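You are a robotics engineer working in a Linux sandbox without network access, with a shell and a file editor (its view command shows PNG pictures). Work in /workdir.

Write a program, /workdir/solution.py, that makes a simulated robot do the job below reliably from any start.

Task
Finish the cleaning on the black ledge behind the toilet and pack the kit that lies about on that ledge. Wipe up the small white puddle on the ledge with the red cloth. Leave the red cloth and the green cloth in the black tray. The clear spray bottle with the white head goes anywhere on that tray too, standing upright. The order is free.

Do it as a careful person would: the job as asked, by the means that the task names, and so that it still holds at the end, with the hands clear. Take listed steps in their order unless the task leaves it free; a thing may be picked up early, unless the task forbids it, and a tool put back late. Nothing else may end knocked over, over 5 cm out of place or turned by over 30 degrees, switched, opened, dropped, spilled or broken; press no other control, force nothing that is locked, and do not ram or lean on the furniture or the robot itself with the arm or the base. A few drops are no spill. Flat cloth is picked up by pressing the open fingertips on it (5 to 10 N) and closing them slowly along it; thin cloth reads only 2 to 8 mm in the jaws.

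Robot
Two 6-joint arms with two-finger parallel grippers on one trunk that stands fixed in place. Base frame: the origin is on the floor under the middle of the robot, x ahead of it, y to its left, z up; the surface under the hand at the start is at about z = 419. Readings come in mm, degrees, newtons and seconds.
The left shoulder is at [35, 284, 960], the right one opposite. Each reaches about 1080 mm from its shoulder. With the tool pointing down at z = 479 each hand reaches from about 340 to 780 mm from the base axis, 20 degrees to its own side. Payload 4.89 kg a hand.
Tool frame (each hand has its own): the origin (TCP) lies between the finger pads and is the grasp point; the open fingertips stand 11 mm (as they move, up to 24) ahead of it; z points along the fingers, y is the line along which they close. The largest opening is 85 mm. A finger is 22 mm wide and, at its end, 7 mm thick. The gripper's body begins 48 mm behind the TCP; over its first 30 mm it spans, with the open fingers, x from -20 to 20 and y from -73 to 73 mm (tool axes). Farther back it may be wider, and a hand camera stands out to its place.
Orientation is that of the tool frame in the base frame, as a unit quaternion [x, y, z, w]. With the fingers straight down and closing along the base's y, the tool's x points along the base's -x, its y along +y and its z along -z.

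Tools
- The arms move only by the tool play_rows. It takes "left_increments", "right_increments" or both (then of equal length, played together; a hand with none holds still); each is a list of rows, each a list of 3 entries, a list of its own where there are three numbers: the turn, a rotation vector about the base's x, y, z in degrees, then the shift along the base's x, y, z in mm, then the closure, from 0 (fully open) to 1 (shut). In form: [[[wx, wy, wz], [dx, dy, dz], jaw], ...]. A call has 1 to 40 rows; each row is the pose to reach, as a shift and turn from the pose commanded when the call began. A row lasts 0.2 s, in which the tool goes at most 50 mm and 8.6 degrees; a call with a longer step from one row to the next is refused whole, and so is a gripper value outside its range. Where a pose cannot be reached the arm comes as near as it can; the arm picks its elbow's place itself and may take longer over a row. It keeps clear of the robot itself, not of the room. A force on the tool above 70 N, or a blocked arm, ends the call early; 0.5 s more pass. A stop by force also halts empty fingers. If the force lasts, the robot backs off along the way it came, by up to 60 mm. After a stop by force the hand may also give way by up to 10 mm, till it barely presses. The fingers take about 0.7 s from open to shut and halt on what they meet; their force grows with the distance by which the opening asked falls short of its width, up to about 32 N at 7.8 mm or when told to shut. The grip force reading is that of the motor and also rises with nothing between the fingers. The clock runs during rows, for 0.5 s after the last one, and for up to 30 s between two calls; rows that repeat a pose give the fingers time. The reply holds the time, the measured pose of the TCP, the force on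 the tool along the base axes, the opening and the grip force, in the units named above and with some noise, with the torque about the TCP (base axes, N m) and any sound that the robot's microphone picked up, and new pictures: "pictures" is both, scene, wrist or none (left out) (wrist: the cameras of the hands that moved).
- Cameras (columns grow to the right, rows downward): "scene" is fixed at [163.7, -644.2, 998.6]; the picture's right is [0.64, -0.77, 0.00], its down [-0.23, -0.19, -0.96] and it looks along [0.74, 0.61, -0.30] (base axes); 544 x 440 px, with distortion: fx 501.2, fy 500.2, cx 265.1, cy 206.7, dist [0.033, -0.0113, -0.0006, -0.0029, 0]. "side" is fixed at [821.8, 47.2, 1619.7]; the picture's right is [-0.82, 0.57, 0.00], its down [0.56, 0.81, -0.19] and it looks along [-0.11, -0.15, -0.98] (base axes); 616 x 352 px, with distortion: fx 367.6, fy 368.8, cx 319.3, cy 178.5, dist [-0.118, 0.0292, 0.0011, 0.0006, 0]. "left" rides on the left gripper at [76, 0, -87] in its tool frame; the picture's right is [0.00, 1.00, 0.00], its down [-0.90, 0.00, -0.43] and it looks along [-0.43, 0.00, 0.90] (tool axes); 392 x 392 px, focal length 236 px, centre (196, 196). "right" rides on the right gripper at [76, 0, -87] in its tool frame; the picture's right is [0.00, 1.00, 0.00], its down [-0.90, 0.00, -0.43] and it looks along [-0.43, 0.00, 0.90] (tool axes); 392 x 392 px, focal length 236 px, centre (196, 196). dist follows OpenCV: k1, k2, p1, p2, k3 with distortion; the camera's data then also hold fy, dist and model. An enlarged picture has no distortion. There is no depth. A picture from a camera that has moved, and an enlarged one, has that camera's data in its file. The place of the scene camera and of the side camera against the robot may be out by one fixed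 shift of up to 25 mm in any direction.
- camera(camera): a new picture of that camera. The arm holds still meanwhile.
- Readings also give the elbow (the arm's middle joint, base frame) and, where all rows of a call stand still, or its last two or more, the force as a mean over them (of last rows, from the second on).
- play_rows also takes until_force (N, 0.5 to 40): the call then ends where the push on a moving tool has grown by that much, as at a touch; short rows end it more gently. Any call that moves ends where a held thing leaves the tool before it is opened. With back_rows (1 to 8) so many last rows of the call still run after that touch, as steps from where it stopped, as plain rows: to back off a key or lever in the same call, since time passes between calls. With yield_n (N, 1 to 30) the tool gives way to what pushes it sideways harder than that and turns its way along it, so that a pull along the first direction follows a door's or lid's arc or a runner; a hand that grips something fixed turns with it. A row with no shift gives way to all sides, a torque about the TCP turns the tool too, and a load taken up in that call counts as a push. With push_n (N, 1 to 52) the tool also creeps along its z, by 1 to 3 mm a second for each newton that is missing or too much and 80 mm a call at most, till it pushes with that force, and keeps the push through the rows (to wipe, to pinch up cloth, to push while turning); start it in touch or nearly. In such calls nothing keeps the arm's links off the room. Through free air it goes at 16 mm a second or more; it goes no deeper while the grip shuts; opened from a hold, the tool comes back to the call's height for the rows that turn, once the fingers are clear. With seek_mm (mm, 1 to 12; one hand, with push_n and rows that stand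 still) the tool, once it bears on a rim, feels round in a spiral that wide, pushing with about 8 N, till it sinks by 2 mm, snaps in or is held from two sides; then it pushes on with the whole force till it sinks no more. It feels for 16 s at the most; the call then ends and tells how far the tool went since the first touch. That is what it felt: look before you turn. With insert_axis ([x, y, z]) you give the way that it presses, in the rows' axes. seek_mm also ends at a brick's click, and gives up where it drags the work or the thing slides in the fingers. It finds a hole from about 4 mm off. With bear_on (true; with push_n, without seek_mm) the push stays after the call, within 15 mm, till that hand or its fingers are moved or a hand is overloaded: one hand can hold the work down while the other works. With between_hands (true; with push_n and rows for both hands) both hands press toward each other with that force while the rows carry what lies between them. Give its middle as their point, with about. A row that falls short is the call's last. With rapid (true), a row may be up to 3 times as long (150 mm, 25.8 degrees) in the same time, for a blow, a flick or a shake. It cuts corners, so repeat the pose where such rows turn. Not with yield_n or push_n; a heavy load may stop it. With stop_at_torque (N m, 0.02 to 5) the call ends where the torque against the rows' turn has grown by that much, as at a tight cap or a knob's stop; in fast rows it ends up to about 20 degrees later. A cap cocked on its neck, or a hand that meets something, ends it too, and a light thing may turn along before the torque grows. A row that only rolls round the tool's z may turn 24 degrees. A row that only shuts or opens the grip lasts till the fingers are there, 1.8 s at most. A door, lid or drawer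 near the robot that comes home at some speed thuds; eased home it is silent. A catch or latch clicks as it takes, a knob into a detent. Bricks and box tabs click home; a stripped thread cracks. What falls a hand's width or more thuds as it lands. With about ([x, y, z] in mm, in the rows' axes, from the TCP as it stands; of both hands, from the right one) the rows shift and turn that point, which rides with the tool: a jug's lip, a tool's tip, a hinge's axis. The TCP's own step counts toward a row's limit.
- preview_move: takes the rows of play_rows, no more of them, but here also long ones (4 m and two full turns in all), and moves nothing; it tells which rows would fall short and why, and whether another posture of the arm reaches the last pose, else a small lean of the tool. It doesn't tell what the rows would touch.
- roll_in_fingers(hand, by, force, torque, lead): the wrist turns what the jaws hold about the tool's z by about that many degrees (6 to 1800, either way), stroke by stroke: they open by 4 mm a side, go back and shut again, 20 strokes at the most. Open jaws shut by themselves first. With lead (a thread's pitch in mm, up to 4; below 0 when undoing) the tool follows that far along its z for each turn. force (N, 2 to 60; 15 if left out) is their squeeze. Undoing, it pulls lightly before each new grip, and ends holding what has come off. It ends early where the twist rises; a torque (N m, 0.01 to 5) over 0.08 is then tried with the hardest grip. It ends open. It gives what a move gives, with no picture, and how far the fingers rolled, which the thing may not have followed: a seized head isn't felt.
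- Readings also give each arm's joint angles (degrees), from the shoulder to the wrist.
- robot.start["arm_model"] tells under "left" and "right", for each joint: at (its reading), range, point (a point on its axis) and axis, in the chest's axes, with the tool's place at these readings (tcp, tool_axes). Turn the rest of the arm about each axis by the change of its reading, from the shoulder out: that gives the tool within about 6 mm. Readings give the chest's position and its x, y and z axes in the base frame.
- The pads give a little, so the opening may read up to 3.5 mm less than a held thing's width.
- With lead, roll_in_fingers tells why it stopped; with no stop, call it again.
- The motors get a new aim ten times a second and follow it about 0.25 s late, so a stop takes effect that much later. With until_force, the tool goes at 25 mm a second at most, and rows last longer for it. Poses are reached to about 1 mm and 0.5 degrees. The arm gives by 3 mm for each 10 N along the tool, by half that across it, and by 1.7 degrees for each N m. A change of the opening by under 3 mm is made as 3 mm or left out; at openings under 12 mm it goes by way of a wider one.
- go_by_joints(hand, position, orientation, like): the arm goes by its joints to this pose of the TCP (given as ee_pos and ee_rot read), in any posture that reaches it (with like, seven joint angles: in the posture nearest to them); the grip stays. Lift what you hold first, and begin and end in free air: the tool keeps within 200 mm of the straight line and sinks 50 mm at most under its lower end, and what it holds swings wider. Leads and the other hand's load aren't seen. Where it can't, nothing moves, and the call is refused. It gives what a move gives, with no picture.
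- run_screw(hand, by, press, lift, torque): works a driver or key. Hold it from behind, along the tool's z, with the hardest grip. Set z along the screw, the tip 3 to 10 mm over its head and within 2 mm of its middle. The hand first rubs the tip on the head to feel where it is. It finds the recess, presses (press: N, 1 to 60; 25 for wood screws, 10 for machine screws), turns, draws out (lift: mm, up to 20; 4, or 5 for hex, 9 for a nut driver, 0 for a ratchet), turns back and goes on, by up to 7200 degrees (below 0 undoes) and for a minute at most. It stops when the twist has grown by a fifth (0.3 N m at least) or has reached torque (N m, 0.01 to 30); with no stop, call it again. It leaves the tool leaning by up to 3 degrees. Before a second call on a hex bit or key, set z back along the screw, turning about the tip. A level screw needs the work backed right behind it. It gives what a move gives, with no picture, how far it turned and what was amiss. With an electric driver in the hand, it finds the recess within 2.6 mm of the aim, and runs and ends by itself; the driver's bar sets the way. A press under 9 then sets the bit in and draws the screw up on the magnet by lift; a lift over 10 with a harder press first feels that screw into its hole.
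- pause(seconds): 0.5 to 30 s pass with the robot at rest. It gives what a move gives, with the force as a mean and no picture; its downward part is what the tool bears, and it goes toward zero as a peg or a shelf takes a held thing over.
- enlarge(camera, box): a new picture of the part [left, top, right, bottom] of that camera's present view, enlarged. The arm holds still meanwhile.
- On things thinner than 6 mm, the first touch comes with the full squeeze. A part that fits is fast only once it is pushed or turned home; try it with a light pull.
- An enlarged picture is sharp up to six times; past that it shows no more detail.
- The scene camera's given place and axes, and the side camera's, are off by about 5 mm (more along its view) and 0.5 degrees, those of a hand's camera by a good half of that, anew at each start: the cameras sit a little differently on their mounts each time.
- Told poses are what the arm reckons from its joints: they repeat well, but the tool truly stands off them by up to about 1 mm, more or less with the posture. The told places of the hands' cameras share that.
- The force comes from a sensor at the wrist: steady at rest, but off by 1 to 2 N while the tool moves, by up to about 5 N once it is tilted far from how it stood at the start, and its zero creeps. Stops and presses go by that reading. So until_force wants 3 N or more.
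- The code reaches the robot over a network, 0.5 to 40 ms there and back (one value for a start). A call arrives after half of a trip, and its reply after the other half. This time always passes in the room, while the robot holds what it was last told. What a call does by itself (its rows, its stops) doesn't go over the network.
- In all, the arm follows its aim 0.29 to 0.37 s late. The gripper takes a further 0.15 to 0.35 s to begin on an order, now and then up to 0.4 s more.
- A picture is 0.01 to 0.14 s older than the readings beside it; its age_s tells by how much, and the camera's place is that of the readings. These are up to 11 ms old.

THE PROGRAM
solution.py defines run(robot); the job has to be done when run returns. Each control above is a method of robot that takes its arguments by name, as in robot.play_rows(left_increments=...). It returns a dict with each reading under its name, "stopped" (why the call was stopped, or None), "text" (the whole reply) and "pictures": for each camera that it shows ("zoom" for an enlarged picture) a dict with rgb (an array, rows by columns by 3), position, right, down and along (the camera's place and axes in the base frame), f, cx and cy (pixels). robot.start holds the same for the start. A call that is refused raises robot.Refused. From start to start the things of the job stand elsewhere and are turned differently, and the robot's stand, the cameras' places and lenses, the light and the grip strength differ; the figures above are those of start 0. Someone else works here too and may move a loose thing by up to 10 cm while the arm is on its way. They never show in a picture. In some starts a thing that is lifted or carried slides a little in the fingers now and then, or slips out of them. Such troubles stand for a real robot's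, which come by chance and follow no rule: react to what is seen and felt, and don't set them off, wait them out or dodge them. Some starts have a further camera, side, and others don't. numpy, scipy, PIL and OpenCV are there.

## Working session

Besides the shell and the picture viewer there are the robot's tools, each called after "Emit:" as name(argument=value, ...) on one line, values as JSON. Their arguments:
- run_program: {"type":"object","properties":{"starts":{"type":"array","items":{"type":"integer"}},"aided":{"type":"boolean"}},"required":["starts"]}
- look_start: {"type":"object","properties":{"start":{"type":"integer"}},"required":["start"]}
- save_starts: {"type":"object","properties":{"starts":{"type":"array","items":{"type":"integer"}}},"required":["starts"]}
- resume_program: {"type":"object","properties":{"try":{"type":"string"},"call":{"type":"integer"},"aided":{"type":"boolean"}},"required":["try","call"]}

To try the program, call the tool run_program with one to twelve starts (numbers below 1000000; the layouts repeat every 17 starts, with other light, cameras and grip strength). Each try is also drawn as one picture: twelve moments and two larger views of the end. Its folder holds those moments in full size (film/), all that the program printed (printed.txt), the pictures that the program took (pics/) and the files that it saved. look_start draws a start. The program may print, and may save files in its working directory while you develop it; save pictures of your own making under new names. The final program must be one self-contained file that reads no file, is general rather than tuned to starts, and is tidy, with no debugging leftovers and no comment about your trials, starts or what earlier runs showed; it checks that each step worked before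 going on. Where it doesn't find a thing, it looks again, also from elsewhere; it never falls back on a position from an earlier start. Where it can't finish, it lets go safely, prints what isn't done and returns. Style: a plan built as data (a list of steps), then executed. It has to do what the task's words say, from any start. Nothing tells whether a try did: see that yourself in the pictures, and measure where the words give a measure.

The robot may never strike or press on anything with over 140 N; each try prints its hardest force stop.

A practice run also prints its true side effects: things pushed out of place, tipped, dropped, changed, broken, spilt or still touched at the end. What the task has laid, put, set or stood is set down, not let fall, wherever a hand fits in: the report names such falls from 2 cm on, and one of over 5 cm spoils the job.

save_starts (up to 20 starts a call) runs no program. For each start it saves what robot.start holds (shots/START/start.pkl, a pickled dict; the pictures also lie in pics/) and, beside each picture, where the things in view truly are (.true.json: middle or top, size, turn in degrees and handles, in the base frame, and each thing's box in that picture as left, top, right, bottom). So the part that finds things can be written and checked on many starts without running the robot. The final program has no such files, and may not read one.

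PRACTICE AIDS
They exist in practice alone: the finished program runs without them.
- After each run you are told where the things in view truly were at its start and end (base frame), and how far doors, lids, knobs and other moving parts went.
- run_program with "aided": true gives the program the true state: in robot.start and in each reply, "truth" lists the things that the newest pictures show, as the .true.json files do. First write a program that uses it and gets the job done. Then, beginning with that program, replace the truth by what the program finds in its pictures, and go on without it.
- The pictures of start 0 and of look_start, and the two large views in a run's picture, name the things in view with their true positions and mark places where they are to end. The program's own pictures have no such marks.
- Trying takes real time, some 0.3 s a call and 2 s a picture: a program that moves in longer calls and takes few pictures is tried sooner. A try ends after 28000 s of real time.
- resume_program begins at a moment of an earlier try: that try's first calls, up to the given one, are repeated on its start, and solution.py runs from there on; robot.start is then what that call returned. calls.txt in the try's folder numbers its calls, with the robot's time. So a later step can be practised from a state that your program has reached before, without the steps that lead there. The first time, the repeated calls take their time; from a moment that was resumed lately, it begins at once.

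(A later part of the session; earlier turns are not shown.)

```bash
cd /workdir && cat src/a_head.py src/b_vision.py
```

```text
"""Wipe up the puddle on the ledge and pack both cloths and the spray bottle into the tray.

Lengths are in mm and angles in degrees, in the base frame. The robot faces the wall, so the
ledge runs along y. All places are measured with the hand cameras; only sizes are given here.
"""
from collections import namedtuple
from dataclasses import dataclass
from functools import partial
from itertools import product

import cv2
import numpy as np
from scipy.spatial import cKDTree
from scipy.spatial.transform import Rotation

LEDGE_DEPTH, LEDGE_LENGTH, LEDGE_THICKNESS = 170.0, 793.0, 25.0
TRAY_HALF = np.array([127.5, 102.5])
TRAY_CORNER, TRAY_HEIGHT, TRAY_FLOOR, TRAY_SLOPE = 24.0, 16.0, 4.0, 14.0
BOTTLE_RADIUS, BOTTLE_HEIGHT, HEAD_START, HEAD_REACH = 23.5, 205.0, 150.0, 39.0
CLOTH_THICKNESS, HEAP_EDGE, HEAP_HEIGHT = 12.0, 35.0, 55.0  # folded flat; once pinched, at its end and its top
CLOTH_SHRINK = np.array([1.0, 0.8])  # what is left of its size along and across a pinch
NAMES = {"red": "red cloth", "green": "green cloth", "bottle": "spray bottle"}
UP = np.array([0.0, 0.0, 1.0])


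class Setback(Exception):
    """An attempt did not work out; the step can be tried again after a new look."""


def heading(yaw):
    """The level unit vector at this angle from x, and the one to its left."""
    c, s = np.cos(np.radians(yaw)), np.sin(np.radians(yaw))
    return np.array([c, s]), np.array([-s, c])


def at_height(xy, z):
    xy = np.asarray(xy, float)
    return np.concatenate([xy, np.broadcast_to(z, xy.shape[:-1])[..., None]], axis=-1)


def grid(*axes):
    """All combinations of the axes' values, one to a row."""
    return np.stack(np.meshgrid(*axes, indexing="ij"), axis=-1).reshape(-1, len(axes)).astype(float)


@dataclass(frozen=True)
class Ledge:
    top: float
    wall: float
    right: float

    @property
    def front(self):
        return self.wall - LEDGE_DEPTH

    @property
    def left(self):
        return self.right + LEDGE_LENGTH

    def inset(self, xy):
        """How far inside the ledge's outline the points lie."""
        x, y = xy[..., 0], xy[..., 1]
        return np.min([x - self.front, self.wall - x, y - self.right, self.left - y], axis=0)


@dataclass(frozen=True)
class Tray:
    centre: np.ndarray
    yaw: float

    def inset(self, xy):
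        """How far inside the rim the points lie."""
        local = np.abs((xy[..., :2] - self.centre) @ np.array(heading(self.yaw)).T)
        over = local - (TRAY_HALF - TRAY_CORNER)
        return TRAY_CORNER - np.linalg.norm(np.maximum(over, 0), axis=-1) - np.minimum(over.max(axis=-1), 0)


@dataclass(frozen=True)
class Patch:
    """A cloth or a puddle, as points that cover it evenly when seen from above."""
    points: np.ndarray

    @property
    def centre(self):
        return self.points.mean(axis=0)

    @property
    def area(self):
        return cv2.contourArea(cv2.convexHull(self.points.astype(np.float32)))

    @property
    def yaw(self):
        """How its sides are turned, within 45 degrees of the base's axes."""
        return (cv2.minAreaRect(self.points.astype(np.float32))[2] + 45) % 90 - 45

    @property
    def anchor(self):
        """Its near edge and its middle across, which a slanting view shows truly."""
        return np.array([np.percentile(self.points[:, 0], 3), self.centre[1]])

    def half_size(self, yaw):
        local = (self.points - self.centre) @ np.array(heading(yaw)).T
        return np.ptp(np.percentile(local, [1, 99], axis=0), axis=0) / 2

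    def distance(self, xy):
        return cKDTree(self.points).query(xy[..., :2])[0]


def floor_height(ledge, tray, xy):
    """The height of what a thing stands on at these points."""
    return ledge.top + TRAY_FLOOR * (tray.inset(xy) > 0)


# ---------------------------------------------------------------- seeing

class View:
    """One picture of a hand camera, sampled at points of the room."""

    def __init__(self, picture):
        self.eye = np.asarray(picture["position"], float)
        self.axes = np.array([picture["right"], picture["down"], picture["along"]], float)
        self.f, self.middle = picture["f"], np.array([picture["cx"], picture["cy"]]) - 0.5
        self.rgb = cv2.GaussianBlur(picture["rgb"].astype(np.float32), (0, 0), 0.7)
        # In the weakest channel the ledge, the tray and both cloths are dark.
        self.pale = np.log(self.rgb.min(axis=2) + 8)

    def sample(self, image, points):
        """The image's values at the points; NaN where they are out of view."""
        local = (points - self.eye) @ self.axes.T
        pixel = self.middle + self.f * local[..., :2] / np.maximum(local[..., 2:], 1e-3)
        flat = np.clip(pixel, -9, 9999).astype(np.float32).reshape(-1, 2)
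        padded = np.pad(flat, ((0, -len(flat) % 1024), (0, 0))).reshape(-1, 1024, 2)
        values = cv2.remap(image, padded, None, cv2.INTER_LINEAR, borderValue=np.nan)
        return values.ravel()[:len(flat)].reshape(points.shape[:-1])

    def onto(self, points, z):
        """Where the lines of sight through the points meet the level z."""
        rays = points - self.eye
        return self.eye + rays * ((z - self.eye[2]) / rays[..., 2:])

    def through(self, pixel):
        return self.eye + np.append((pixel - self.middle) / self.f, 1) @ self.axes

    def colour_mask(self, colour):
        red, green, blue = np.moveaxis(self.rgb, 2, 0)
        if colour == "red":
            mask = red > 2.0 * np.maximum(green, blue) + 8
        else:
            mask = green > 1.5 * np.maximum(red, blue) + 5
        return cv2.morphologyEx(mask.astype(np.float32), cv2.MORPH_OPEN, np.ones((3, 3)))


def blobs(mask):
    """The connected parts of a mask, largest first."""
    count, labels, stats, _ = cv2.connectedComponentsWithStats(mask.astype(np.uint8))
    return [labels == i for i in sorted(range(1, count), key=lambda i: -stats[i, cv2.CC_STAT_AREA])]


def plan_grid(x_range, y_range, step):
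    return np.stack(np.meshgrid(np.arange(*x_range, step), np.arange(*y_range, step), indexing="ij"), axis=-1)


def triangulate(views, points):
    """The point where the views' lines of sight through their points meet, and by how much they miss."""
    rays = [(p - v.eye) / np.linalg.norm(p - v.eye) for v, p in zip(views, points)]
    across = [np.eye(3) - np.outer(ray, ray) for ray in rays]
    point = np.linalg.solve(sum(across), sum(a @ v.eye for a, v in zip(across, views)))
    return point, max(np.linalg.norm(a @ (point - v.eye)) for a, v in zip(across, views))


def find_wall(view, top, x_range, y_range):
    """The x at which the dark ledge meets the pale wall."""
    plan = plan_grid(x_range, y_range, 1.0)[:, ::4]
    pale = view.sample(view.pale, at_height(plan, top))
    rise = np.nan_to_num(np.clip(pale[8:] - pale[:-8], 0, 2)) ** 2
    return plan[4 + rise.sum(axis=1).argmax(), 0, 0]


def find_right_end(view, top, front, y_range):
    """The y at which the ledge's dark front edge begins, or None if that is out of view."""
    plan = plan_grid((front - 6, front + 14), y_range, 2.0)
    pale = view.sample(view.pale, at_height(plan, top)).mean(axis=0)
    drop = np.nan_to_num(np.convolve(pale, [-1] * 10 + [1] * 10, "same") / 10)[10:-10]
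    return plan[0, 10 + drop.argmax(), 1] if drop.max() > 0.5 else None


def find_ledge(views):
    """The ledge, from two views of one camera that show the red cloth and, for the exact height, the puddle."""
    parts = [blobs(view.colour_mask("red")) for view in views]
    if not all(part and part[0].sum() > 100 for part in parts):
        return None
    sights = [view.through(np.argwhere(part[0]).mean(axis=0)[::-1]) for view, part in zip(views, parts)]
    cloth, miss = triangulate(views, sights)
    if miss > 8:
        return None
    x, y, top = cloth - CLOTH_THICKNESS / 2 * UP
    near = (x, x + LEDGE_DEPTH), (y - 200, y + 300)
    rough = Ledge(top, find_wall(views[0], top, *near), y - LEDGE_LENGTH / 2)
    puddles = [find_puddle(view, rough) for view in views]
    if all(puddles):
        point, miss = triangulate(views, [at_height(p.centre, top) for p in puddles])
        if miss < 4 and abs(point[2] - top) < 25:
            top = point[2]
    wall = find_wall(views[0], top, *near)
    right = find_right_end(views[0], top, wall - LEDGE_DEPTH, (y - LEDGE_LENGTH, y))
    return None if right is None else Ledge(top, wall, right)


def whiteness(view, ledge):
    """Points of the ledge's top, and how much paler than the bare ledge each one is."""
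    plan = plan_grid((ledge.front + 4, ledge.wall - 6), (ledge.right, ledge.left), 1.0)
    points = at_height(plan, ledge.top)
    pale = view.sample(view.pale, points)
    bare = view.sample(cv2.dilate(view.colour_mask("red"), np.ones((5, 5))), points) == 0
    black = np.median(pale[bare]) if bare.any() else np.nan
    return plan, np.where(bare | np.isnan(pale), pale - black, 0)


def find_puddle(view, ledge):
    """White liquid with black ledge all round it."""
    plan, white = whiteness(view, ledge)
    for part in blobs(white > 1.0):
        if part.sum() < 300:
            break
        wide, wider = (cv2.dilate(part.astype(np.uint8), np.ones((k, k))) > 0 for k in (13, 25))
        if not part[-1].any() and np.mean(white[wider & ~wide] < 0.7) > 0.85:
            return Patch(plan[part])
    return None


def liquid_left(view, ledge, puddle):
    """The area in square mm where the puddle was that is still white or out of view."""
    plan, white = whiteness(view, ledge)
    near = np.linalg.norm(plan - puddle.centre, axis=-1) < puddle.half_size(0).max() + 15
    return np.count_nonzero(near & ~(white < 1.1))


def find_cloth(view, ledge, colour, height):
    """The cloth of this colour and height on the ledge or the tray, and whether all of it is in view."""
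    plan = plan_grid((ledge.front - 160, ledge.wall + 15), (ledge.right - 60, ledge.left + 160), 2.0)
    mask = view.colour_mask(colour)
    seen = np.minimum(*(view.sample(mask, at_height(plan, ledge.top + z)) for z in (CLOTH_THICKNESS, height)))
    # The opening takes off the streaks of colour that show in the clear bottle.
    solid = cv2.morphologyEx((seen > 0.5).astype(np.uint8), cv2.MORPH_CLOSE, np.ones((3, 3)))
    parts = blobs(cv2.morphologyEx(solid, cv2.MORPH_OPEN, cv2.getStructuringElement(cv2.MORPH_ELLIPSE, (9, 9))))
    if not parts or parts[0].sum() < 300:
        return None, False
    fringe = cv2.dilate(parts[0].astype(np.uint8), np.ones((5, 5))) > 0
    return Patch(plan[parts[0]]), np.isnan(seen[fringe]).sum() < 30


def tray_outline():
    """Evenly spaced points of the rim in the tray's own axes, with their outward normals."""
    inner = TRAY_HALF - TRAY_CORNER
    points, normals = [], []
    for quarter, signs in enumerate([(1, 1), (-1, 1), (-1, -1), (1, -1)]):
        corner = inner * signs
        for angle in 90 * quarter + np.arange(0, 90, 18):
            points.append(corner + TRAY_CORNER * heading(angle)[0])
            normals.append(heading(angle)[0])
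        normal, way = heading(90 * quarter + 90)
        for run in np.arange(0, 2 * inner[quarter % 2], 9):
            points.append(corner + TRAY_CORNER * normal + run * way)
            normals.append(normal)
    return np.array(points), np.array(normals)


def tray_scores(view, ledge, poses, reach):
    """How well the rim shows at each pose (x, y, yaw). It shows best where it juts over the ledge."""
    points, normals = tray_outline()
    turn = np.array(heading(poses[:, 2])).transpose(2, 0, 1)
    rim, out = poses[:, None, :2] + points @ turn, normals @ turn
    z = ledge.top + TRAY_HEIGHT - 1
    step = np.nan_to_num(view.sample(view.pale, at_height(rim + reach * out, z))
                         - view.sample(view.pale, at_height(rim - reach * out, z)))
    inner = at_height(rim - reach * out, z)
    free = ((view.onto(inner, ledge.top - LEDGE_THICKNESS)[..., 0] < ledge.front - 6)
            | (view.onto(inner, ledge.top)[..., 0] > ledge.wall + 6))
    return np.where(free, np.clip(step, -0.3, 0.8), 0.25 * np.minimum(np.abs(step), 0.4)).sum(axis=1)


def fit_tray(view, ledge):
    """The best fit of the tray's outline, from coarse to fine, and its score."""
    poses = grid(np.arange(ledge.front, ledge.wall - TRAY_HALF[1] + 16, 8), np.arange(ledge.right, ledge.left + 10, 10),
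                 np.arange(0, 180, 6))
    for reach, keep, shift, turn in [(8, 12, 4, 2), (4, 3, 1.5, 0.7), (2.5, 1, 0.5, 0.25)]:
        best = poses[np.argsort(-tray_scores(view, ledge, poses, reach))[:keep]]
        around = grid(*[np.arange(-2, 3) * s for s in (shift, shift, turn)])
        poses = (best[:, None] + around).reshape(-1, 3)
    scores = tray_scores(view, ledge, poses, 2.5)
    x, y, yaw = poses[scores.argmax()]
    return Tray(np.array([x, y]), yaw), scores.max()


def bottle_scores(view, feet):
    """How well an upright bottle shows on each of the feet: white collar and head, clear flanks, round foot."""
    toward = view.eye[:2] - feet[:, :2]
    distance = np.linalg.norm(toward, axis=1, keepdims=True)
    near = at_height(toward / distance, 0)[:, None]
    side = np.cross(UP, near)
    blur = np.maximum(2.0, 1.6 * distance / view.f)[:, None]

    def pale(radius, angles, heights):
        angle, height = grid(np.radians(angles), heights).T[:, None, :, None]
        points = feet[:, None] + radius * (np.cos(angle) * near + np.sin(angle) * side) + height * UP
        return view.sample(view.pale, points)

    def edge(radius, angles, heights):
        return pale(radius - blur, angles, heights) - pale(radius + blur, angles, heights)

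    def share(steps, full):
        return np.clip(np.nan_to_num(steps) / full, -1, 1).mean(axis=1)

    arc = [-40, -20, 20, 40]
    signs = [share(edge(15, [-90], [155, 160, 164]), 0.25),
             share(edge(15, [90], [155, 160, 164]), 0.25),
             share(pale(15, arc, [154]) - pale(15, arc, [147]), 0.35),
             share(pale(5, [-90, 0, 90], [197]) - pale(5, [-90, 0, 90], [216]), 0.25),
             share(np.abs(edge(BOTTLE_RADIUS, [-90, 90], np.arange(15, 120, 15))), 0.15),
             np.maximum(share(edge(BOTTLE_RADIUS - 1, np.arange(-60, 61, 15), [4]), 0.7), 0.15)]
    on_black = pale(24, [-90, 90], [160]).min(axis=1) < pale(15, [0], [160])[:, 0] - 1.2
    return np.prod(np.maximum(signs, 0.02), axis=0) ** (1 / len(signs)) * ~on_black


def find_bottle(views, ledge, tray, near=None):
    """The foot of the bottle, if it stands upright on the ledge or the tray."""
    def floor(places):
        return floor_height(ledge, tray, places)

    def scores(places):
        # The third number of a place allows for the camera's error in height.
        feet = at_height(places[:, :2], floor(places) + places[:, 2])
        return np.mean([bottle_scores(view, feet) for view in views], axis=0) - (places[:, 2] / 40) ** 2

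    span = (ledge.right, ledge.left + 100) if near is None else (near[1] - 120, near[1] + 120)
    places = grid(np.arange(ledge.front, ledge.wall - 15, 5), np.arange(*span, 2.5), [-4, 0, 4])
    best = places[np.argsort(-scores(places))[:6]]
    places = (best[:, None] + grid(np.arange(-6, 7, 1.5), np.arange(-3, 3.1, 0.75), np.arange(-3, 4, 1.5)))
    places = places.reshape(-1, 3)
    fit = scores(places)
    place = places[fit > fit.max() - 0.03].mean(axis=0)
    return at_height(place[:2], floor(place)) if fit.max() > 0.7 else None
```

```bash
cd /workdir && cat src/c_room.py
```

```text
# ---------------------------------------------------------------- reach and clearance
# A pose is (x, y, z, tilt, yaw): the fingers lean by tilt from straight down toward the heading yaw.

LEFT_SHOULDER = np.array([60.0, 420.0, 960.0])
ARM_REACH, ARM_OFFSET, WRIST_LINK, HAND_LENGTH = 807.0, 134.0, 100.0, 242.0
HAND_BALLS = np.array([  # tool x, y, z and radius: fingertips, knuckles, body and camera
    (0, 46, 4, 14), (0, -46, 4, 14), (0, 52, -28, 18), (0, -52, -28, 18), (0, 52, -62, 23), (0, -52, -62, 23),
    (0, 0, -70, 30), (0, 0, -110, 42), (0, 0, -165, 42), (76, 0, -87, 28)], float)
WRIST_RADIUS = 50.0
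CLOTH_TILTS, BOTTLE_TILT, YAWS = np.array([25, 30, 35, 40]), 60, np.arange(-40, 41, 8)
PINCH_LEAD, GRASP_HEIGHT, WIPE_SHIFT = 14.0, 95.0, 10.0

Options = namedtuple("Options", "sides poses points cost")


@dataclass(frozen=True)
class Load:
    """A held thing: what it covers once put down, how far it hangs below the hand, and where it was taken."""
    name: str
    shape: np.ndarray
    hang: float
    origin: np.ndarray

    @property
    def hanging(self):
        """What it covers while it is carried."""
        return self.shape * [1, 0.6]


def tool_axes(poses):
    """The tool's x, y and z, one to a row."""
    tilt, yaw = np.radians(poses[..., 3]), np.radians(poses[..., 4])
    across = np.stack([-np.sin(yaw), np.cos(yaw), 0 * yaw], axis=-1)
    along = np.stack([np.sin(tilt) * np.cos(yaw), np.sin(tilt) * np.sin(yaw), -np.cos(tilt)], axis=-1)
    return np.stack([np.cross(across, along), across, along], axis=-2)


def shifted(poses, x=0, y=0, z=0, yaw=0):
    return poses + np.array([x, y, z, 0, yaw])


def backed(poses, distance):
    """The poses drawn back along the fingers."""
    result = np.array(poses, float)
    result[..., :3] -= distance * tool_axes(result)[..., 2, :]
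    return result


def footprint(poses, shape):
    """Where points given ahead and to the left of the hand lie at each pose."""
    return poses[:, None, :2] + shape @ np.array(heading(poses[:, 4])).transpose(2, 0, 1)


def densify(waypoints, step, turn=6.0):
    """Poses along the waypoints, after the first, at most one step and one turn apart."""
    poses = []
    for a, b in zip(waypoints, waypoints[1:]):
        count = max(np.linalg.norm((b - a)[:3]) / step, np.linalg.norm((b - a)[3:]) / turn)
        poses += list(np.linspace(a, b, int(np.ceil(count)) + 1)[1:])
    return np.array(poses or [waypoints[-1]])


def arm_shape(side, poses):
    """Centres and radii of balls round the hand and wrist, and the reach that the arm has to spare."""
    axes = tool_axes(poses)
    wrist = poses[:, :3] - HAND_LENGTH * axes[:, 2]
    shoulder = LEFT_SHOULDER * [1, side, 1]
    x, y = (wrist - shoulder).T[:2]
    swing = np.arctan2(y, x) + side * np.arcsin(ARM_OFFSET / np.maximum(np.hypot(x, y), ARM_OFFSET))
    across = np.stack([-np.sin(swing), np.cos(swing), 0 * swing], axis=-1)
    link = np.cross(axes[:, 2], across)
    joint = wrist - WRIST_LINK * link / np.linalg.norm(link, axis=1, keepdims=True)
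    spare = ARM_REACH - np.linalg.norm(joint + side * ARM_OFFSET * across - shoulder, axis=1)
    housings = np.stack([wrist] + [joint + side * out * across for out in (0, 70, 140)], axis=1)
    centres = np.concatenate([poses[:, None, :3] + HAND_BALLS[:, :3] @ axes, housings], axis=1)
    return centres, np.append(HAND_BALLS[:, 3], [WRIST_RADIUS] * 4), spare


def beyond(*gaps):
    """The distance from a block, given the gaps to it along directions square to each other."""
    return np.sqrt(sum(np.maximum(gap, 0) ** 2 for gap in gaps))


def rectangle(half_size):
    return grid(np.linspace(-1, 1, 9), np.linspace(-1, 1, 9)) * half_size


def cheapest(options, group):
    """The cheapest feasible one of each group of options."""
    order = np.argsort(options.cost)
    order = order[np.isfinite(options.cost[order])]
    keep = order[np.unique(group[order], return_index=True)[1]]
    return Options(*(field[keep] for field in options))


class Room:
    """What has been seen of the room, and the choice of poses in it."""

    def __init__(self, ledge):
        self.ledge, self.tray, self.puddle = ledge, None, None
        self.things = {}  # a Patch for a cloth, the foot for the bottle; nothing for what is held or lost
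        self.flat_sizes = {}  # for each cloth that has been pinched into a heap, its half size before

    def see_cloth(self, view, name):
        return find_cloth(view, self.ledge, name, HEAP_EDGE if name in self.flat_sizes else CLOTH_THICKNESS)

    def cloths(self, but=None):
        return [thing for name, thing in self.things.items() if name not in (but, "bottle")]

    def floor(self, xy):
        return floor_height(self.ledge, self.tray, xy)

    def ground(self, points):
        """The height to be cleared under each set of points, the bottle aside."""
        height = np.where(self.tray.inset(points) > -50, TRAY_HEIGHT + 6, 0)
        for cloth in self.cloths():
            height = np.where(cloth.distance(points) < 30, HEAP_HEIGHT, height)
        return self.ledge.top + height.max(axis=-1)

    def is_packed(self, name):
        thing = self.things.get(name)
        if thing is None:
            return False
        if name == "bottle":
            return self.tray.inset(thing) > BOTTLE_RADIUS
        return np.mean(self.tray.inset(thing.points) < -3) < min(1600 / thing.area, 0.4)

    def is_covered(self, name):
        """Whether this is a cloth that the other one has been laid over."""
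        thing = self.things.get(name)
        return isinstance(thing, Patch) and any(np.mean(other.distance(thing.points) < 10) > 0.4
                                                for other in self.cloths(but=name))

    def clearance(self, side, poses, load=None, mind_bottle=True):
        """How far the hand, wrist and load keep from the room at each pose; below zero out of reach."""
        centres, radii, spare = arm_shape(side, poses)
        x, y, z = np.moveaxis(centres, -1, 0)
        ledge = self.ledge
        gaps = [ledge.wall - x,
                z - (ledge.top - 50),                                                # toilet and hand spray
                beyond(ledge.front - x, y - ledge.left, z - ledge.top),
                beyond(ledge.wall - 80 - x, ledge.top + 315 - z),                    # flush button
                y - (ledge.right - 205),                                             # side counter
                beyond(ledge.wall - 390 - x, ledge.left + 190 - y, z - ledge.top - 150),  # wash stand
                beyond(ledge.wall - 390 - x, ledge.left + 230 - y, z - ledge.top - 270)]  # basin
        if self.tray:
            gaps.append(beyond(-self.tray.inset(centres), z - ledge.top - TRAY_HEIGHT))
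        foot = self.things.get("bottle") if mind_bottle else None
        if foot is not None:
            off_axis, height = np.hypot(x - foot[0], y - foot[1]), z - foot[2]
            gaps.append(beyond(off_axis - BOTTLE_RADIUS, height - HEAD_START))
            gaps.append(beyond(off_axis - HEAD_REACH, np.maximum(HEAD_START - height, height - BOTTLE_HEIGHT)))
        gap = (np.min(gaps, axis=0) - radii).min(axis=1)
        if load and foot is not None:
            hanging = footprint(poses, load.hanging)
            gap = np.minimum(gap, np.linalg.norm(hanging - foot[:2], axis=-1).min(axis=1) - BOTTLE_RADIUS)
        return np.where(spare > 0, gap, spare - 1)

    def strain(self, side, name, poses):
        """The cost of working on this thing at each pose; infinite where the hand can't."""
        if name == "bottle":
            stages = [poses, shifted(poses, z=30), backed(poses, 110)]
            cost = (poses[:, 4] / 40) ** 2
        else:
            stages = [poses, shifted(poses, z=70)]
            cost = ((poses[:, 3] - 27) / 12) ** 2
        gap = np.min([self.clearance(side, stage, mind_bottle=name != "bottle") for stage in stages], axis=0)
        stretch = np.maximum(1 - arm_shape(side, poses)[2] / 40, 0) ** 2
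        return np.where(gap > 6, cost + stretch + np.maximum(1 - gap / 16, 0), np.inf)

    def grasp(self, side, name):
        """The best pose for taking the thing, and its cost. For a cloth it is a little above the pinch."""
        thing = self.things[name]
        if name == "bottle":
            poses = shifted(grid(*thing[:, None], [BOTTLE_TILT], YAWS), z=GRASP_HEIGHT)
            cost = 0
        else:
            poses = grid(np.arange(-24, 49, 8), np.arange(-32, 33, 8), [0], CLOTH_TILTS, YAWS)
            cost = (poses[:, :2] ** 2).sum(axis=1) / 20 ** 2 + ((poses[:, 4] - thing.yaw) / 20) ** 2
            poses[:, :2] += thing.centre - PINCH_LEAD * heading(poses[:, 4])[0].T
            poses[:, 2] = self.floor(poses) + 44
            # The fingers press on the cloth, so it needs the ledge under it there, and no other cloth on it.
            cost += np.where(self.ledge.inset(poses) > 12, thing.distance(poses) / 4, np.inf)
            for other in self.cloths(but=name):
                cost += np.maximum(50 - other.distance(poses), 0) / 10
        cost = cost + self.strain(side, name, poses)
        return poses[cost.argmin()], cost.min()

    def load_at(self, name, pose):
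        """What the hand will hold once it has gripped at this pose."""
        thing = self.things[name]
        if name == "bottle":
            return Load(name, np.zeros((1, 2)), pose[2] - thing[2], pose)
        half_size = np.maximum(thing.half_size(pose[4]), self.flat_sizes.get(name, 0))
        middle = np.array(heading(pose[4])) @ (thing.centre - pose[:2])
        return Load(name, middle + rectangle(half_size * CLOTH_SHRINK), half_size[1] + abs(middle[1]) + 8, pose)

    def expected_load(self, name):
        thing = self.things[name]
        if name == "bottle":
            return self.load_at(name, np.array([*thing + GRASP_HEIGHT * UP, BOTTLE_TILT, 0]))
        return self.load_at(name, np.array([*thing.centre - PINCH_LEAD * heading(thing.yaw)[0], 0, 0, thing.yaw]))

    def layings(self, side, load, places):
        """All the ways of putting the load down with its middle at each place, and the place of each."""
        bottle = load.name == "bottle"
        ways = grid(np.arange(len(places)), [BOTTLE_TILT] if bottle else CLOTH_TILTS, YAWS)
        place = ways[:, 0].astype(int)
        poses = np.column_stack([places[place], np.zeros(len(ways)), ways[:, 1:]])
        poses = np.column_stack([footprint(poses, -load.shape.mean(axis=0)[None])[:, 0], poses[:, 2:]])
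        poses[:, 2] = self.floor(places[place]) + (load.hang if bottle else max(44, load.hang / 2))
        cost = self.strain(side, load.name, poses)
        return Options(np.full(len(poses), side), poses, footprint(poses, load.shape), cost), place

    def tray_options(self, load, efforts):
        """The best way to each place of the tray; efforts has the added cost of each side that may be used."""
        tray, ledge = self.tray, self.ledge
        places = tray.centre + grid(np.arange(-80, 81, 10), np.arange(-60, 61, 10)) @ np.array(heading(tray.yaw))
        if load.name == "bottle":
            places = places[(tray.inset(places) > TRAY_SLOPE + BOTTLE_RADIUS + 4) & (ledge.inset(places) > 15)
                            & (places[:, 0] < ledge.wall - HEAD_REACH - 6)]
        else:
            places = places[tray.inset(places) > 45]
        ways, groups = [], []
        for side, effort in efforts.items():
            options, place = self.layings(side, load, places)
            outside = np.clip((8 - tray.inset(options.points)) / 16, 0, 1).mean(axis=1)
            if load.name == "bottle":  # in front it would bar the way to the rest of the tray
                awkward = np.maximum(tray.centre[0] + 25 - options.poses[:, 0], 0) / 10
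            else:
                awkward = (((options.poses[:, 4] - tray.yaw + 45) % 90 - 45) / 30) ** 2
            # A thing that can't be got at yet needs its room in the tray all the same.
            ways.append(options._replace(cost=options.cost + min(effort, 50) + 80 * outside + awkward))
            groups.append(place)
        options = cheapest(Options(*map(np.concatenate, zip(*ways))), np.concatenate(groups))
        if not len(options.cost):
            raise Setback(f"no hand reaches the tray with the {NAMES[load.name]}")
        return options

    def packing(self, name, loads):
        """The side and pose for putting the thing in the tray so that all three fit.

        loads has a load and its efforts for each thing that is still to be packed.
        """
        options = {}
        for other in NAMES:
            if other in loads:
                options[other] = self.tray_options(*loads[other])
            else:
                thing = self.things.get(other, np.full(3, 1e4))
                points = thing.points[::16] if isinstance(thing, Patch) else thing[None, :2]
                options[other] = Options(None, None, points[None], np.zeros(1))
        feet = options["bottle"].points[:, 0]

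        def crowding(cloth):
            gaps = np.array([np.linalg.norm(cloth.points - foot, axis=-1).min(axis=1) for foot in feet])
            return cloth.cost + (np.maximum(BOTTLE_RADIUS + 18 - gaps, 0) / 7) ** 2

        def bounds(cloth):
            local = cloth.points @ np.array(heading(self.tray.yaw)).T
            return [local.mean(axis=1) + sign * 1.6 * local.std(axis=1) for sign in (-1, 1)]

        (red_low, red_high), (low, high) = bounds(options["red"]), bounds(options["green"])
        shared = np.maximum(np.minimum(red_high[:, None], high) - np.maximum(red_low[:, None], low), 0).prod(axis=-1)
        total = (options["bottle"].cost[:, None, None] + crowding(options["red"])[:, :, None]
                 + crowding(options["green"])[:, None, :] + (np.maximum(shared - 1000, 0) / 1800) ** 2)
        best = dict(zip(("bottle", "red", "green"), np.unravel_index(total.argmin(), total.shape)))[name]
        return options[name].sides[best], options[name].poses[best]

    def relay(self, side, load):
        """The pose for putting the load down on a free part of the ledge that the other hand reaches too."""
        ledge, is_cloth = self.ledge, load.name != "bottle"
        places = grid(np.arange(ledge.front + 55, ledge.wall - 60, 10), np.arange(-150, 151, 10))
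        taking, place = self.layings(-side, load, places + [10, 20 * side])
        taking_cost = np.full(len(places), 50.0)
        np.minimum.at(taking_cost, place, taking.cost + is_cloth * (taking.poses[:, 4] / 20) ** 2)
        _, poses, points, cost = self.layings(side, load, places)[0]
        cost += taking_cost[place] + is_cloth * (poses[:, 4] / 20) ** 2 + (poses[:, 1] / 200) ** 2
        cost += 20 * np.clip((8 - ledge.inset(points)) / 16, 0, 1).mean(axis=1)
        gaps = [-self.tray.inset(points)] + [cloth.distance(points) for cloth in self.cloths()]
        if "bottle" in self.things:
            gaps.append(np.linalg.norm(points - self.things["bottle"][:2], axis=-1) - BOTTLE_RADIUS)
        cost += (np.maximum((20 if is_cloth else 55) - np.min(gaps, axis=(0, 2)), 0) / 10) ** 2
        if cost.min() > 40:
            raise Setback("no free place on the ledge is within reach of both hands")
        return poses[cost.argmin()]

    def wiping(self, side):
        """The two ends of a stroke across the puddle, first the roomier one, and what falls short of ideal."""
        puddle = self.puddle
        half = puddle.half_size(0)[1] + 22
        runs = np.linspace(-half, half, 13)
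        best = None, np.inf
        for lead, tilt, yaw in product((10, 22, 34), CLOTH_TILTS, YAWS):
            line = grid([puddle.centre[0] - lead], puddle.centre[1] + runs, [self.ledge.top + 44], [tilt], [yaw])
            cost = self.strain(side, "red", shifted(line, x=WIPE_SHIFT))
            free = np.isfinite(cost) & (self.tray.inset(line) < -52) & (self.ledge.inset(line) > 20)
            for cloth in self.cloths(but="red"):
                free &= cloth.distance(line) > 60
            if free.sum() > 3:
                total = cost[free].max() + (np.count_nonzero(~free) / 2) ** 2 + (lead / 25) ** 2 + (yaw / 40) ** 2
                if total < best[1]:
                    ends = line[free][[0, -1]]
                    best = ends[::-1] if runs[free][-1] > -runs[free][0] + 1 else ends, total
        return best

    def route(self, side, start, goal, load, other):
        """Poses along the shortest clear way; other is the other arm's shape."""
        def clearance(poses):
            centres, radii, _ = arm_shape(side, poses)
            apart = np.linalg.norm(centres[:, :, None] - other[0], axis=-1) - radii[:, None] - other[1]
            return np.minimum(self.clearance(side, poses, load), apart.min(axis=(1, 2)) - 20)

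        ways = []
        for back, height, shares, slant in product((0, 15, 30, 50, 80, 130, 200, 280), (0,) if load else (0, 130, 250),
                                                   ((0, 1), (0.6, 1), (0.8, 1), (0, 0.4)), (0, 1)):
            turns = [start + share * (goal - start) for share in shares]
            for turn in turns:
                turn[:2] -= max(turn[0] - max(start[0], goal[0]) + back, 0) * heading(slant * turn[4])[0]
                turn[2] = max(turn[2], self.ledge.top + height)
            ways.append(np.array([start, *turns, goal]))
        margin = min(15, clearance(np.array([start, goal])).min() - 3)
        for way in sorted(ways, key=lambda way: np.linalg.norm(np.diff(way[:, :3], axis=0), axis=1).sum()):
            if clearance(densify(way, 15)).min() >= margin:
                return self.carrying(side, way, load, clearance) if load else densify(way, 42)
        raise Setback("no clear way for the hand")

    def carrying(self, side, way, load, clearance):
        """Poses along the way that keep the load low and back from the edge, so that a slip does no harm."""
        step, lift = (20, 10) if load.name == "bottle" else (30, 15)

        def low(poses):
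            heights = self.ground(footprint(poses, load.hanging)) + load.hang + lift
            return np.column_stack([poses[:, :2], heights, poses[:, 3:]])

        poses = densify(way, step)
        leeway = np.zeros(len(poses))
        for shift in range(10, 151, 10):
            tried = low(shifted(poses, x=shift))
            leeway[(leeway == shift - 10) & (clearance(tried) > 20) & (arm_shape(side, tried)[2] > 15)] = shift
        leeway[-1] = 0
        wanted = self.ledge.front + 70 - footprint(poses, load.hanging)[..., 0].mean(axis=1)
        along = step * np.arange(len(poses))
        poses[:, 0] += np.clip(wanted, 0, (leeway + np.abs(along[:, None] - along)).min(axis=1))
        return low(poses)
```

```bash
cd /workdir && cat src/d_job.py
```

```text
# ---------------------------------------------------------------- moving

class Hand:
    """One arm with its gripper, its camera and what it holds."""

    def __init__(self, robot, side):
        self.robot, self.side, self.name = robot, side, "left" if side > 0 else "right"
        self.jaw, self.load = 0.0, None
        self.read(robot.start)

    def read(self, reply):
        self.turn = Rotation.from_quat(reply[f"{self.name}_ee_rot"])
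        _, across, along = self.turn.as_matrix().T
        yaw = np.degrees(np.arctan2(-across[0], across[1]))
        tilt = np.degrees(np.arctan2(along[:2] @ heading(yaw)[0], -along[2]))
        self.pose = np.array([*reply[f"{self.name}_ee_pos"], tilt, yaw])
        self.opening = reply[f"{self.name}_opening"]

    def look(self):
        return View(self.robot.camera(camera=self.name)["pictures"][self.name])

    def play(self, rows, **options):
        """Play the rows; returns why they were cut short, if they were."""
        try:
            reply = self.robot.play_rows(**{f"{self.name}_increments": rows}, pictures="none", **options)
        except self.robot.Refused as refusal:
            raise Setback(f"a move was refused: {refusal}") from refusal
        self.read(reply)
        return reply["stopped"]

    def rows_to(self, poses):
        turns = Rotation.from_matrix(tool_axes(poses).transpose(0, 2, 1)) * self.turn.inv()
        return [[turn.tolist(), (pose[:3] - self.pose[:3]).tolist(), self.jaw]
                for turn, pose in zip(turns.as_rotvec(degrees=True), poses)]

    def has_grip(self):
        return self.opening > (30 if self.load.name == "bottle" else 1.5)

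    def still_holds(self):
        """Whether there is a load in the fingers, once they have had time to close on nothing."""
        if self.load:
            self.grip(1.0, 4)
        return bool(self.load) and self.has_grip()

    def move(self, *waypoints, step=46, **options):
        """Go through the waypoints, by at most one step in a row."""
        poses = np.vstack([densify([self.pose, *waypoints], step, 7.5), waypoints[-1]])
        for part in np.array_split(poses, -(-len(poses) // 40)):
            stopped = self.play(self.rows_to(part), **options)
            if self.load and not self.has_grip():
                raise Setback(f"the {NAMES[self.load.name]} slipped out of the fingers")
            if stopped:
                raise Setback(f"the {self.name} hand was stopped: {stopped}")
        if np.linalg.norm((self.pose - waypoints[-1])[:2]) > 10:
            raise Setback(f"the {self.name} hand fell short of its aim")

    def feel_down(self, depth, force):
        """Sink slowly by at most depth; tells whether something was met."""
        return bool(self.play(self.rows_to(densify([self.pose, shifted(self.pose, z=-depth)], 5)), until_force=force))

    def grip(self, jaw, rows=1, **options):
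        jaws, self.jaw = np.linspace(self.jaw, jaw, rows + 1)[1:], jaw
        self.play([[[0, 0, 0], [0, 0, 0], float(value)] for value in jaws], **options)


def pressing(force):
    return {"push_n": force, "insert_axis": [0, 0, -1]}


# ---------------------------------------------------------------- the work

RELAY_COST = {"red": 3.5, "green": 3.5, "bottle": 7.0}  # of passing a thing to the other hand by way of the ledge
WIPE_STROKES = [(0, 1), (1, 1), (1, 0), (-1, 0), (-1, 1), (0, 0)]  # the lane, and which end of it


class Job:
    """The skills. Each one looks before it acts and raises Setback when its check fails."""

    def __init__(self, robot):
        self.hands = {side: Hand(robot, side) for side in (1, -1)}
        self.room = None
        self.glimpse = None  # the tray as it last looked from the side
        self.wipes, self.dry = 0, False

    def holder(self, name):
        return next((hand for hand in self.hands.values() if hand.load and hand.load.name == name), None)

    def travel(self, hand, goal):
        other = self.hands[-hand.side]
        centres, radii, _ = arm_shape(other.side, other.pose[None])
        hand.move(*self.room.route(hand.side, hand.pose, np.array(goal, float), hand.load, (centres[0], radii)))

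    def stand_by(self, hand, y):
        """Draw an empty hand back to its own side, out of the other's way to work at y, and facing it."""
        ledge = self.room.ledge
        y = hand.side * max(hand.side * y, hand.side * self.hands[-hand.side].pose[1])
        aside = np.clip(y + 250, 200, ledge.left + 140) if hand.side > 0 else np.clip(y - 280, ledge.right + 120, -120)
        back = 180 + np.clip(250 - hand.side * (aside - y), 0, 100)
        goal = np.array([ledge.front - back, aside, ledge.top + 270, 28, -28 * hand.side])
        if not hand.load and np.abs(hand.pose - goal).max() > 20:
            self.travel(hand, goal)

    def make_way(self, hand, y):
        """Stand by, unless the hand is well clear of work at y already."""
        if hand.side * (hand.pose[1] - y) < 260 or hand.pose[0] > self.room.ledge.front - 100:
            self.stand_by(hand, y)

    # -------- finding

    def look(self, y, slanting=False):
        """A view of the ledge about y, from above or from in front, by the nearest empty hand.

        If the other hand bars the view with its load, it puts that back first.
        """
        ledge = self.room.ledge
        hand = max((hand for hand in self.hands.values() if not hand.load), key=lambda hand: hand.side * y)
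        other = self.hands[-hand.side]
        if other.load:
            nearest = hand.side * max(hand.side * y, hand.side * other.pose[1] + 230, -50)
            if abs(nearest - y) > 150:
                self.put_back()
                return self.look(y, slanting)
            y = nearest
        self.make_way(other, y)
        y = np.clip(y, ledge.right + 60, ledge.left + 60)
        self.travel(hand, (ledge.front - 200, y, ledge.top + 270, 30, 0) if slanting
                    else (ledge.front - 10, y, ledge.top + 250, 10, 0))
        return hand.look()

    def viewpoints(self, *first):
        """Where to look: first where the thing is expected, then all along the ledge."""
        return [*first, *np.linspace(self.room.ledge.left - 90, self.room.ledge.right + 90, 4)]

    def locate_ledge(self):
        for hand in self.hands.values():
            hand.move(shifted(hand.pose, x=min(0, 560 - hand.pose[0])), np.array([560, 300 * hand.side, 870, 30, 0]))
        for side, y, tilt in ((-1, -250, 30), (-1, -170, 36), (-1, -380, 24), (1, 170, 30)):
            hand, views = self.hands[side], []
            for shift in (90, -90):
                hand.move(np.array([560, y + side * shift, 870, tilt, 0]))
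                views.append(hand.look())
            ledge = find_ledge(views)
            if ledge:
                self.room = Room(ledge)
                return
            hand.move(np.array([560, 300 * side, 870, 30, 0]))
        raise Setback("the ledge with the red cloth was not found")

    def locate_tray(self):
        room = self.room
        for y in self.viewpoints(*room.tray.centre[1:] if room.tray else []):
            tray, score = fit_tray(self.look(y), room.ledge)
            if score > 15 and abs(tray.centre[1] - y) > 60:
                tray, score = fit_tray(self.look(tray.centre[1]), room.ledge)
            if score > 24:
                room.tray = tray
                return
            if score > 15 and room.tray and np.linalg.norm(tray.centre - room.tray.centre) < 10:
                return  # partly hidden, but where it was
        raise Setback("the tray was not found")

    def locate(self, name):
        """Find a cloth or the bottle anew."""
        room, known = self.room, self.room.things.get(name)
        expected = [] if known is None else [(known if name == "bottle" else known.centre)[1]]
        for y in self.viewpoints(*expected) if expected else self.viewpoints()[::-1]:
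            if name == "bottle":
                thing = find_bottle([self.look(y, slanting=True)], room.ledge, room.tray)
                if thing is not None and expected and np.linalg.norm(thing - known) < 15:
                    thing = known
            else:
                thing, whole = room.see_cloth(self.look(y), name)
                if thing and (not whole or abs(thing.centre[1] - y) > 70):
                    thing, _ = room.see_cloth(self.look(thing.centre[1]), name)
            if thing is not None:
                room.things[name] = thing
                return
        if not room.is_covered(name):
            room.things.pop(name, None)
            raise Setback(f"the {NAMES[name]} was not found{' standing' * (name == 'bottle')} on the ledge or the tray")

    def locate_puddle(self):
        room = self.room
        for y in self.viewpoints((room.things["red"].centre[1] + room.tray.centre[1]) / 2):
            puddle = find_puddle(self.look(y), room.ledge)
            if puddle:
                room.puddle = puddle
                return
        raise Setback("the puddle was not found")

    def survey(self, _):
        if not self.room:
            self.locate_ledge()
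        self.locate_tray()
        for name in ("green", "bottle", "red"):
            if name not in self.room.things:
                attempt(partial(self.locate, name))

    def knows_all(self, _):
        return self.room is not None and set(self.room.things) == set(NAMES)

    # -------- taking and putting

    def grasp_pose(self, hand, name):
        pose, cost = self.room.grasp(hand.side, name)
        if np.isinf(cost):
            raise Setback(f"the {hand.name} hand can't get at the {NAMES[name]}")
        return pose

    def pinch(self, hand, name):
        """Press the open fingertips on the cloth and close them slowly; returns the pose."""
        room, pose = self.room, self.grasp_pose(hand, name)
        self.travel(hand, shifted(pose, x=-20, z=70))
        seen, _ = room.see_cloth(hand.look(), name)
        if seen is None or np.linalg.norm(seen.anchor - room.things[name].anchor) > 18:
            raise Setback(f"the {NAMES[name]} is no longer where it was")
        hand.move(shifted(pose, z=40), shifted(pose, z=5), step=25)
        if not hand.feel_down(60, 6):
            raise Setback(f"nothing was felt where the {NAMES[name]} should be")
        hand.grip(1.0, 11, **pressing(8))
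        room.flat_sizes.setdefault(name, room.things[name].half_size(pose[4]))
        return pose

    def clasp(self, hand, name):
        """Measure the bottle from two sides, then grip its body from in front; returns the pose."""
        room, views = self.room, []
        for turns, distance in (((-30, 30), 150), ((0,), 110)):
            pose = self.grasp_pose(hand, name)
            looks = backed([shifted(pose, yaw=turn) for turn in turns], distance)
            self.travel(hand, looks[room.clearance(hand.side, looks).argmax()])
            views.append(hand.look())
            before, foot = room.things[name], find_bottle(views[-1:], room.ledge, room.tray, pose)
            if foot is None:
                raise Setback("the bottle is no longer where it was")
            room.things[name] = foot
        if np.linalg.norm(foot - before) > 14:
            raise Setback("the bottle is no longer where it was")
        foot = find_bottle(views, room.ledge, room.tray, pose)
        if foot is not None:
            room.things[name] = foot
        pose = self.grasp_pose(hand, name)
        hand.move(backed(pose, 70), pose, step=20)
        hand.grip(1.0, 6)
        return pose

    def take(self, hand, name):
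        """Grip the thing and lift it just clear."""
        room, other = self.room, self.hands[-hand.side]
        self.make_way(other, self.grasp_pose(hand, name)[1])
        pose = self.clasp(hand, name) if name == "bottle" else self.pinch(hand, name)
        hand.load = room.load_at(name, pose)
        del room.things[name]
        if not hand.has_grip():
            raise Setback(f"the fingers closed without the {NAMES[name]}")
        hand.move(np.array([*pose[:2], room.floor(pose) + hand.load.hang + 12, *pose[3:]]), step=20)

    def release(self, hand):
        """Open the fingers and draw them away, noting where the load should now be."""
        room, load, hand.load = self.room, hand.load, None
        points = footprint(hand.pose[None], load.shape)[0]
        if load.name == "bottle":
            room.things[load.name] = at_height(points[0], room.floor(points[0]))
            hand.grip(0.0, 5)
            hand.move(backed(hand.pose, 110), step=25)
        else:
            room.things[load.name] = Patch(points)
            hand.grip(0.5, 4)
            hand.move(shifted(hand.pose, x=-20, z=70), step=20)
            hand.grip(0.0)

    def set_down(self, hand, pose):
        """Lower the load from right over its place, and let go."""
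        if hand.load.name == "bottle":
            if not hand.feel_down(hand.pose[2] - pose[2] + 15, 4):
                raise Setback("nothing was felt under the bottle")
        else:
            hand.move(shifted(pose, z=30), step=15)
            hand.feel_down(30, 3)
        self.release(hand)

    def efforts(self, name):
        """For each side, the cost of getting the thing into that hand, directly or by way of the other."""
        holder = self.holder(name)
        direct = {side: (0 if holder is hand else np.inf) if holder else self.room.grasp(side, name)[1]
                  for side, hand in self.hands.items()}
        return {side: min(direct[side], direct[-side] + RELAY_COST[name]) for side in direct}

    def hold_with(self, hand, name):
        """Get the thing into this hand, by way of the ledge if only the other one has it or reaches it."""
        room, other = self.room, self.hands[-hand.side]
        if self.holder(name) is hand:
            return
        if not self.holder(name):
            self.put_back()
            if room.grasp(hand.side, name)[1] > self.efforts(name)[hand.side]:
                self.take(other, name)
        if self.holder(name):
            pose = room.relay(other.side, other.load)
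            self.make_way(hand, pose[1])
            self.travel(other, pose)
            self.set_down(other, pose)
            self.locate(name)
        self.take(hand, name)

    # -------- the steps

    def wipe(self, name):
        """Rub the cloth to and fro over the puddle, then look whether the ledge is black there."""
        room = self.room
        if not self.holder(name):
            self.locate(name)
        if not room.puddle:
            self.locate_puddle()
        plans = {side: room.wiping(side) for side in self.hands}
        efforts = self.efforts(name)
        side = min(plans, key=lambda side: plans[side][1] + efforts[side] * 2 * (self.wipes == 0))
        hand, ends = self.hands[side], plans[side][0]
        if ends is None:
            raise Setback("there is no room to wipe the puddle")
        self.hold_with(hand, name)
        self.make_way(self.hands[-side], room.puddle.centre[1])
        self.travel(hand, ends[0])
        hand.move(ends[0], step=20)
        if not hand.feel_down(45, 4):
            raise Setback("the ledge was not felt under the cloth")
        ends[:, 2] = hand.pose[2]
        hand.move(*[shifted(ends[end], x=lane * WIPE_SHIFT) for lane, end in WIPE_STROKES], step=12, **pressing(6))
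        self.wipes += 1
        hand.move(shifted(hand.pose, z=hand.load.hang), step=20)
        self.travel(hand, hand.load.origin)
        self.dry = liquid_left(self.look(room.puddle.centre[1]), room.ledge, room.puddle) < 25
        if not self.dry:
            raise Setback("some of the puddle is left")

    def check_tray(self, hand):
        """Make sure, with this hand's camera, that the tray has stayed in its place."""
        self.stand_by(hand, self.room.tray.centre[1])
        view, known, before = hand.look(), self.room.tray, self.glimpse
        self.glimpse, score = fit_tray(view, self.room.ledge)
        stayed = tray_scores(view, self.room.ledge, grid(*known.centre[:, None] + [-8, 0, 8], [known.yaw]), 4).max()
        # A fit from the side can be off; if it is the same as last time, the look from above since then counts.
        is_new = all(np.linalg.norm(self.glimpse.centre - tray.centre) > 20 for tray in (known, before) if tray)
        if is_new and score > stayed + 5:
            raise Setback("the tray is no longer where it was")

    def pack(self, name):
        """Put the thing in the tray, leaving room for the rest, then look whether it is within the rim."""
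        room = self.room
        self.locate_tray()
        if not self.holder(name):
            self.locate(name)
            if room.is_packed(name):
                return
        loads = {other: (self.holder(other).load if self.holder(other) else room.expected_load(other),
                         self.efforts(other))
                 for other in NAMES if self.holder(other) or other in room.things and not room.is_packed(other)}
        side, _ = room.packing(name, loads)
        hand, other = self.hands[side], self.hands[-side]
        self.hold_with(hand, name)
        _, pose = room.packing(name, {**loads, name: (hand.load, {side: 0})})
        self.make_way(other, pose[1])
        self.travel(hand, pose)
        self.check_tray(other)
        self.set_down(hand, pose)
        self.locate_tray()
        self.locate(name)
        if not room.is_packed(name):
            raise Setback(f"the {NAMES[name]} did not end up within the tray")

    def review(self):
        """Look at everything once more, since things may have been moved meanwhile."""
        for look_again in [self.locate_tray] + [partial(self.locate, name) for name in NAMES]:
            attempt(look_again)

    def recover(self):
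        """Take a load back to where it came from, and open a hand that has lost its load."""
        for hand in self.hands.values():
            if hand.still_holds():
                attempt(partial(self.travel, hand, hand.load.origin))
            if hand.load and not hand.still_holds():
                self.release(hand)
            elif hand.jaw and not hand.load:
                hand.grip(0.0)

    def put_back(self):
        """Set down whatever is held: where it came from or, if the way there is barred, where it is."""
        self.recover()
        for hand in self.hands.values():
            if hand.load:
                self.set_down(hand, shifted(hand.pose, z=hand.load.origin[2] - hand.pose[2]))

    def withdraw(self):
        for hand in self.hands.values():
            self.stand_by(hand, 0)


def attempt(action):
    """Run the action and tell whether it went through."""
    try:
        action()
        return True
    except Setback as setback:
        print(f"  setback: {setback}")
        return False


Step = namedtuple("Step", "aim thing act is_done")

PLAN = [
    Step("find the ledge and the kit", None, Job.survey, Job.knows_all),
    Step("wipe up the puddle with the red cloth", "red", Job.wipe, lambda job, _: job.dry),
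    Step("lay the red cloth in the tray", "red", Job.pack, lambda job, name: job.room.is_packed(name)),
    Step("stand the spray bottle on the tray", "bottle", Job.pack, lambda job, name: job.room.is_packed(name)),
    Step("lay the green cloth in the tray", "green", Job.pack, lambda job, name: job.room.is_packed(name)),
]
ROUNDS, ATTEMPTS = 2, 5


def carry_out(job, step):
    """Try the step until it is done, a few times at most."""
    for _ in range(ATTEMPTS):
        if step.is_done(job, step.thing):
            return
        print(step.aim)
        if not attempt(partial(step.act, job, step.thing)):
            attempt(job.recover)
    attempt(job.put_back)


def run(robot):
    job, (survey, *work) = Job(robot), PLAN
    carry_out(job, survey)
    undone = PLAN
    if job.room and job.room.tray:
        for _ in range(ROUNDS):
            for step in work:
                carry_out(job, step)
            job.review()
            undone = [step for step in work if not step.is_done(job, step.thing)]
            if not undone:
                break
        attempt(job.put_back)
        attempt(job.withdraw)
    print("NOT DONE: " + "; ".join(step.aim for step in undone) if undone else "All done.")
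```

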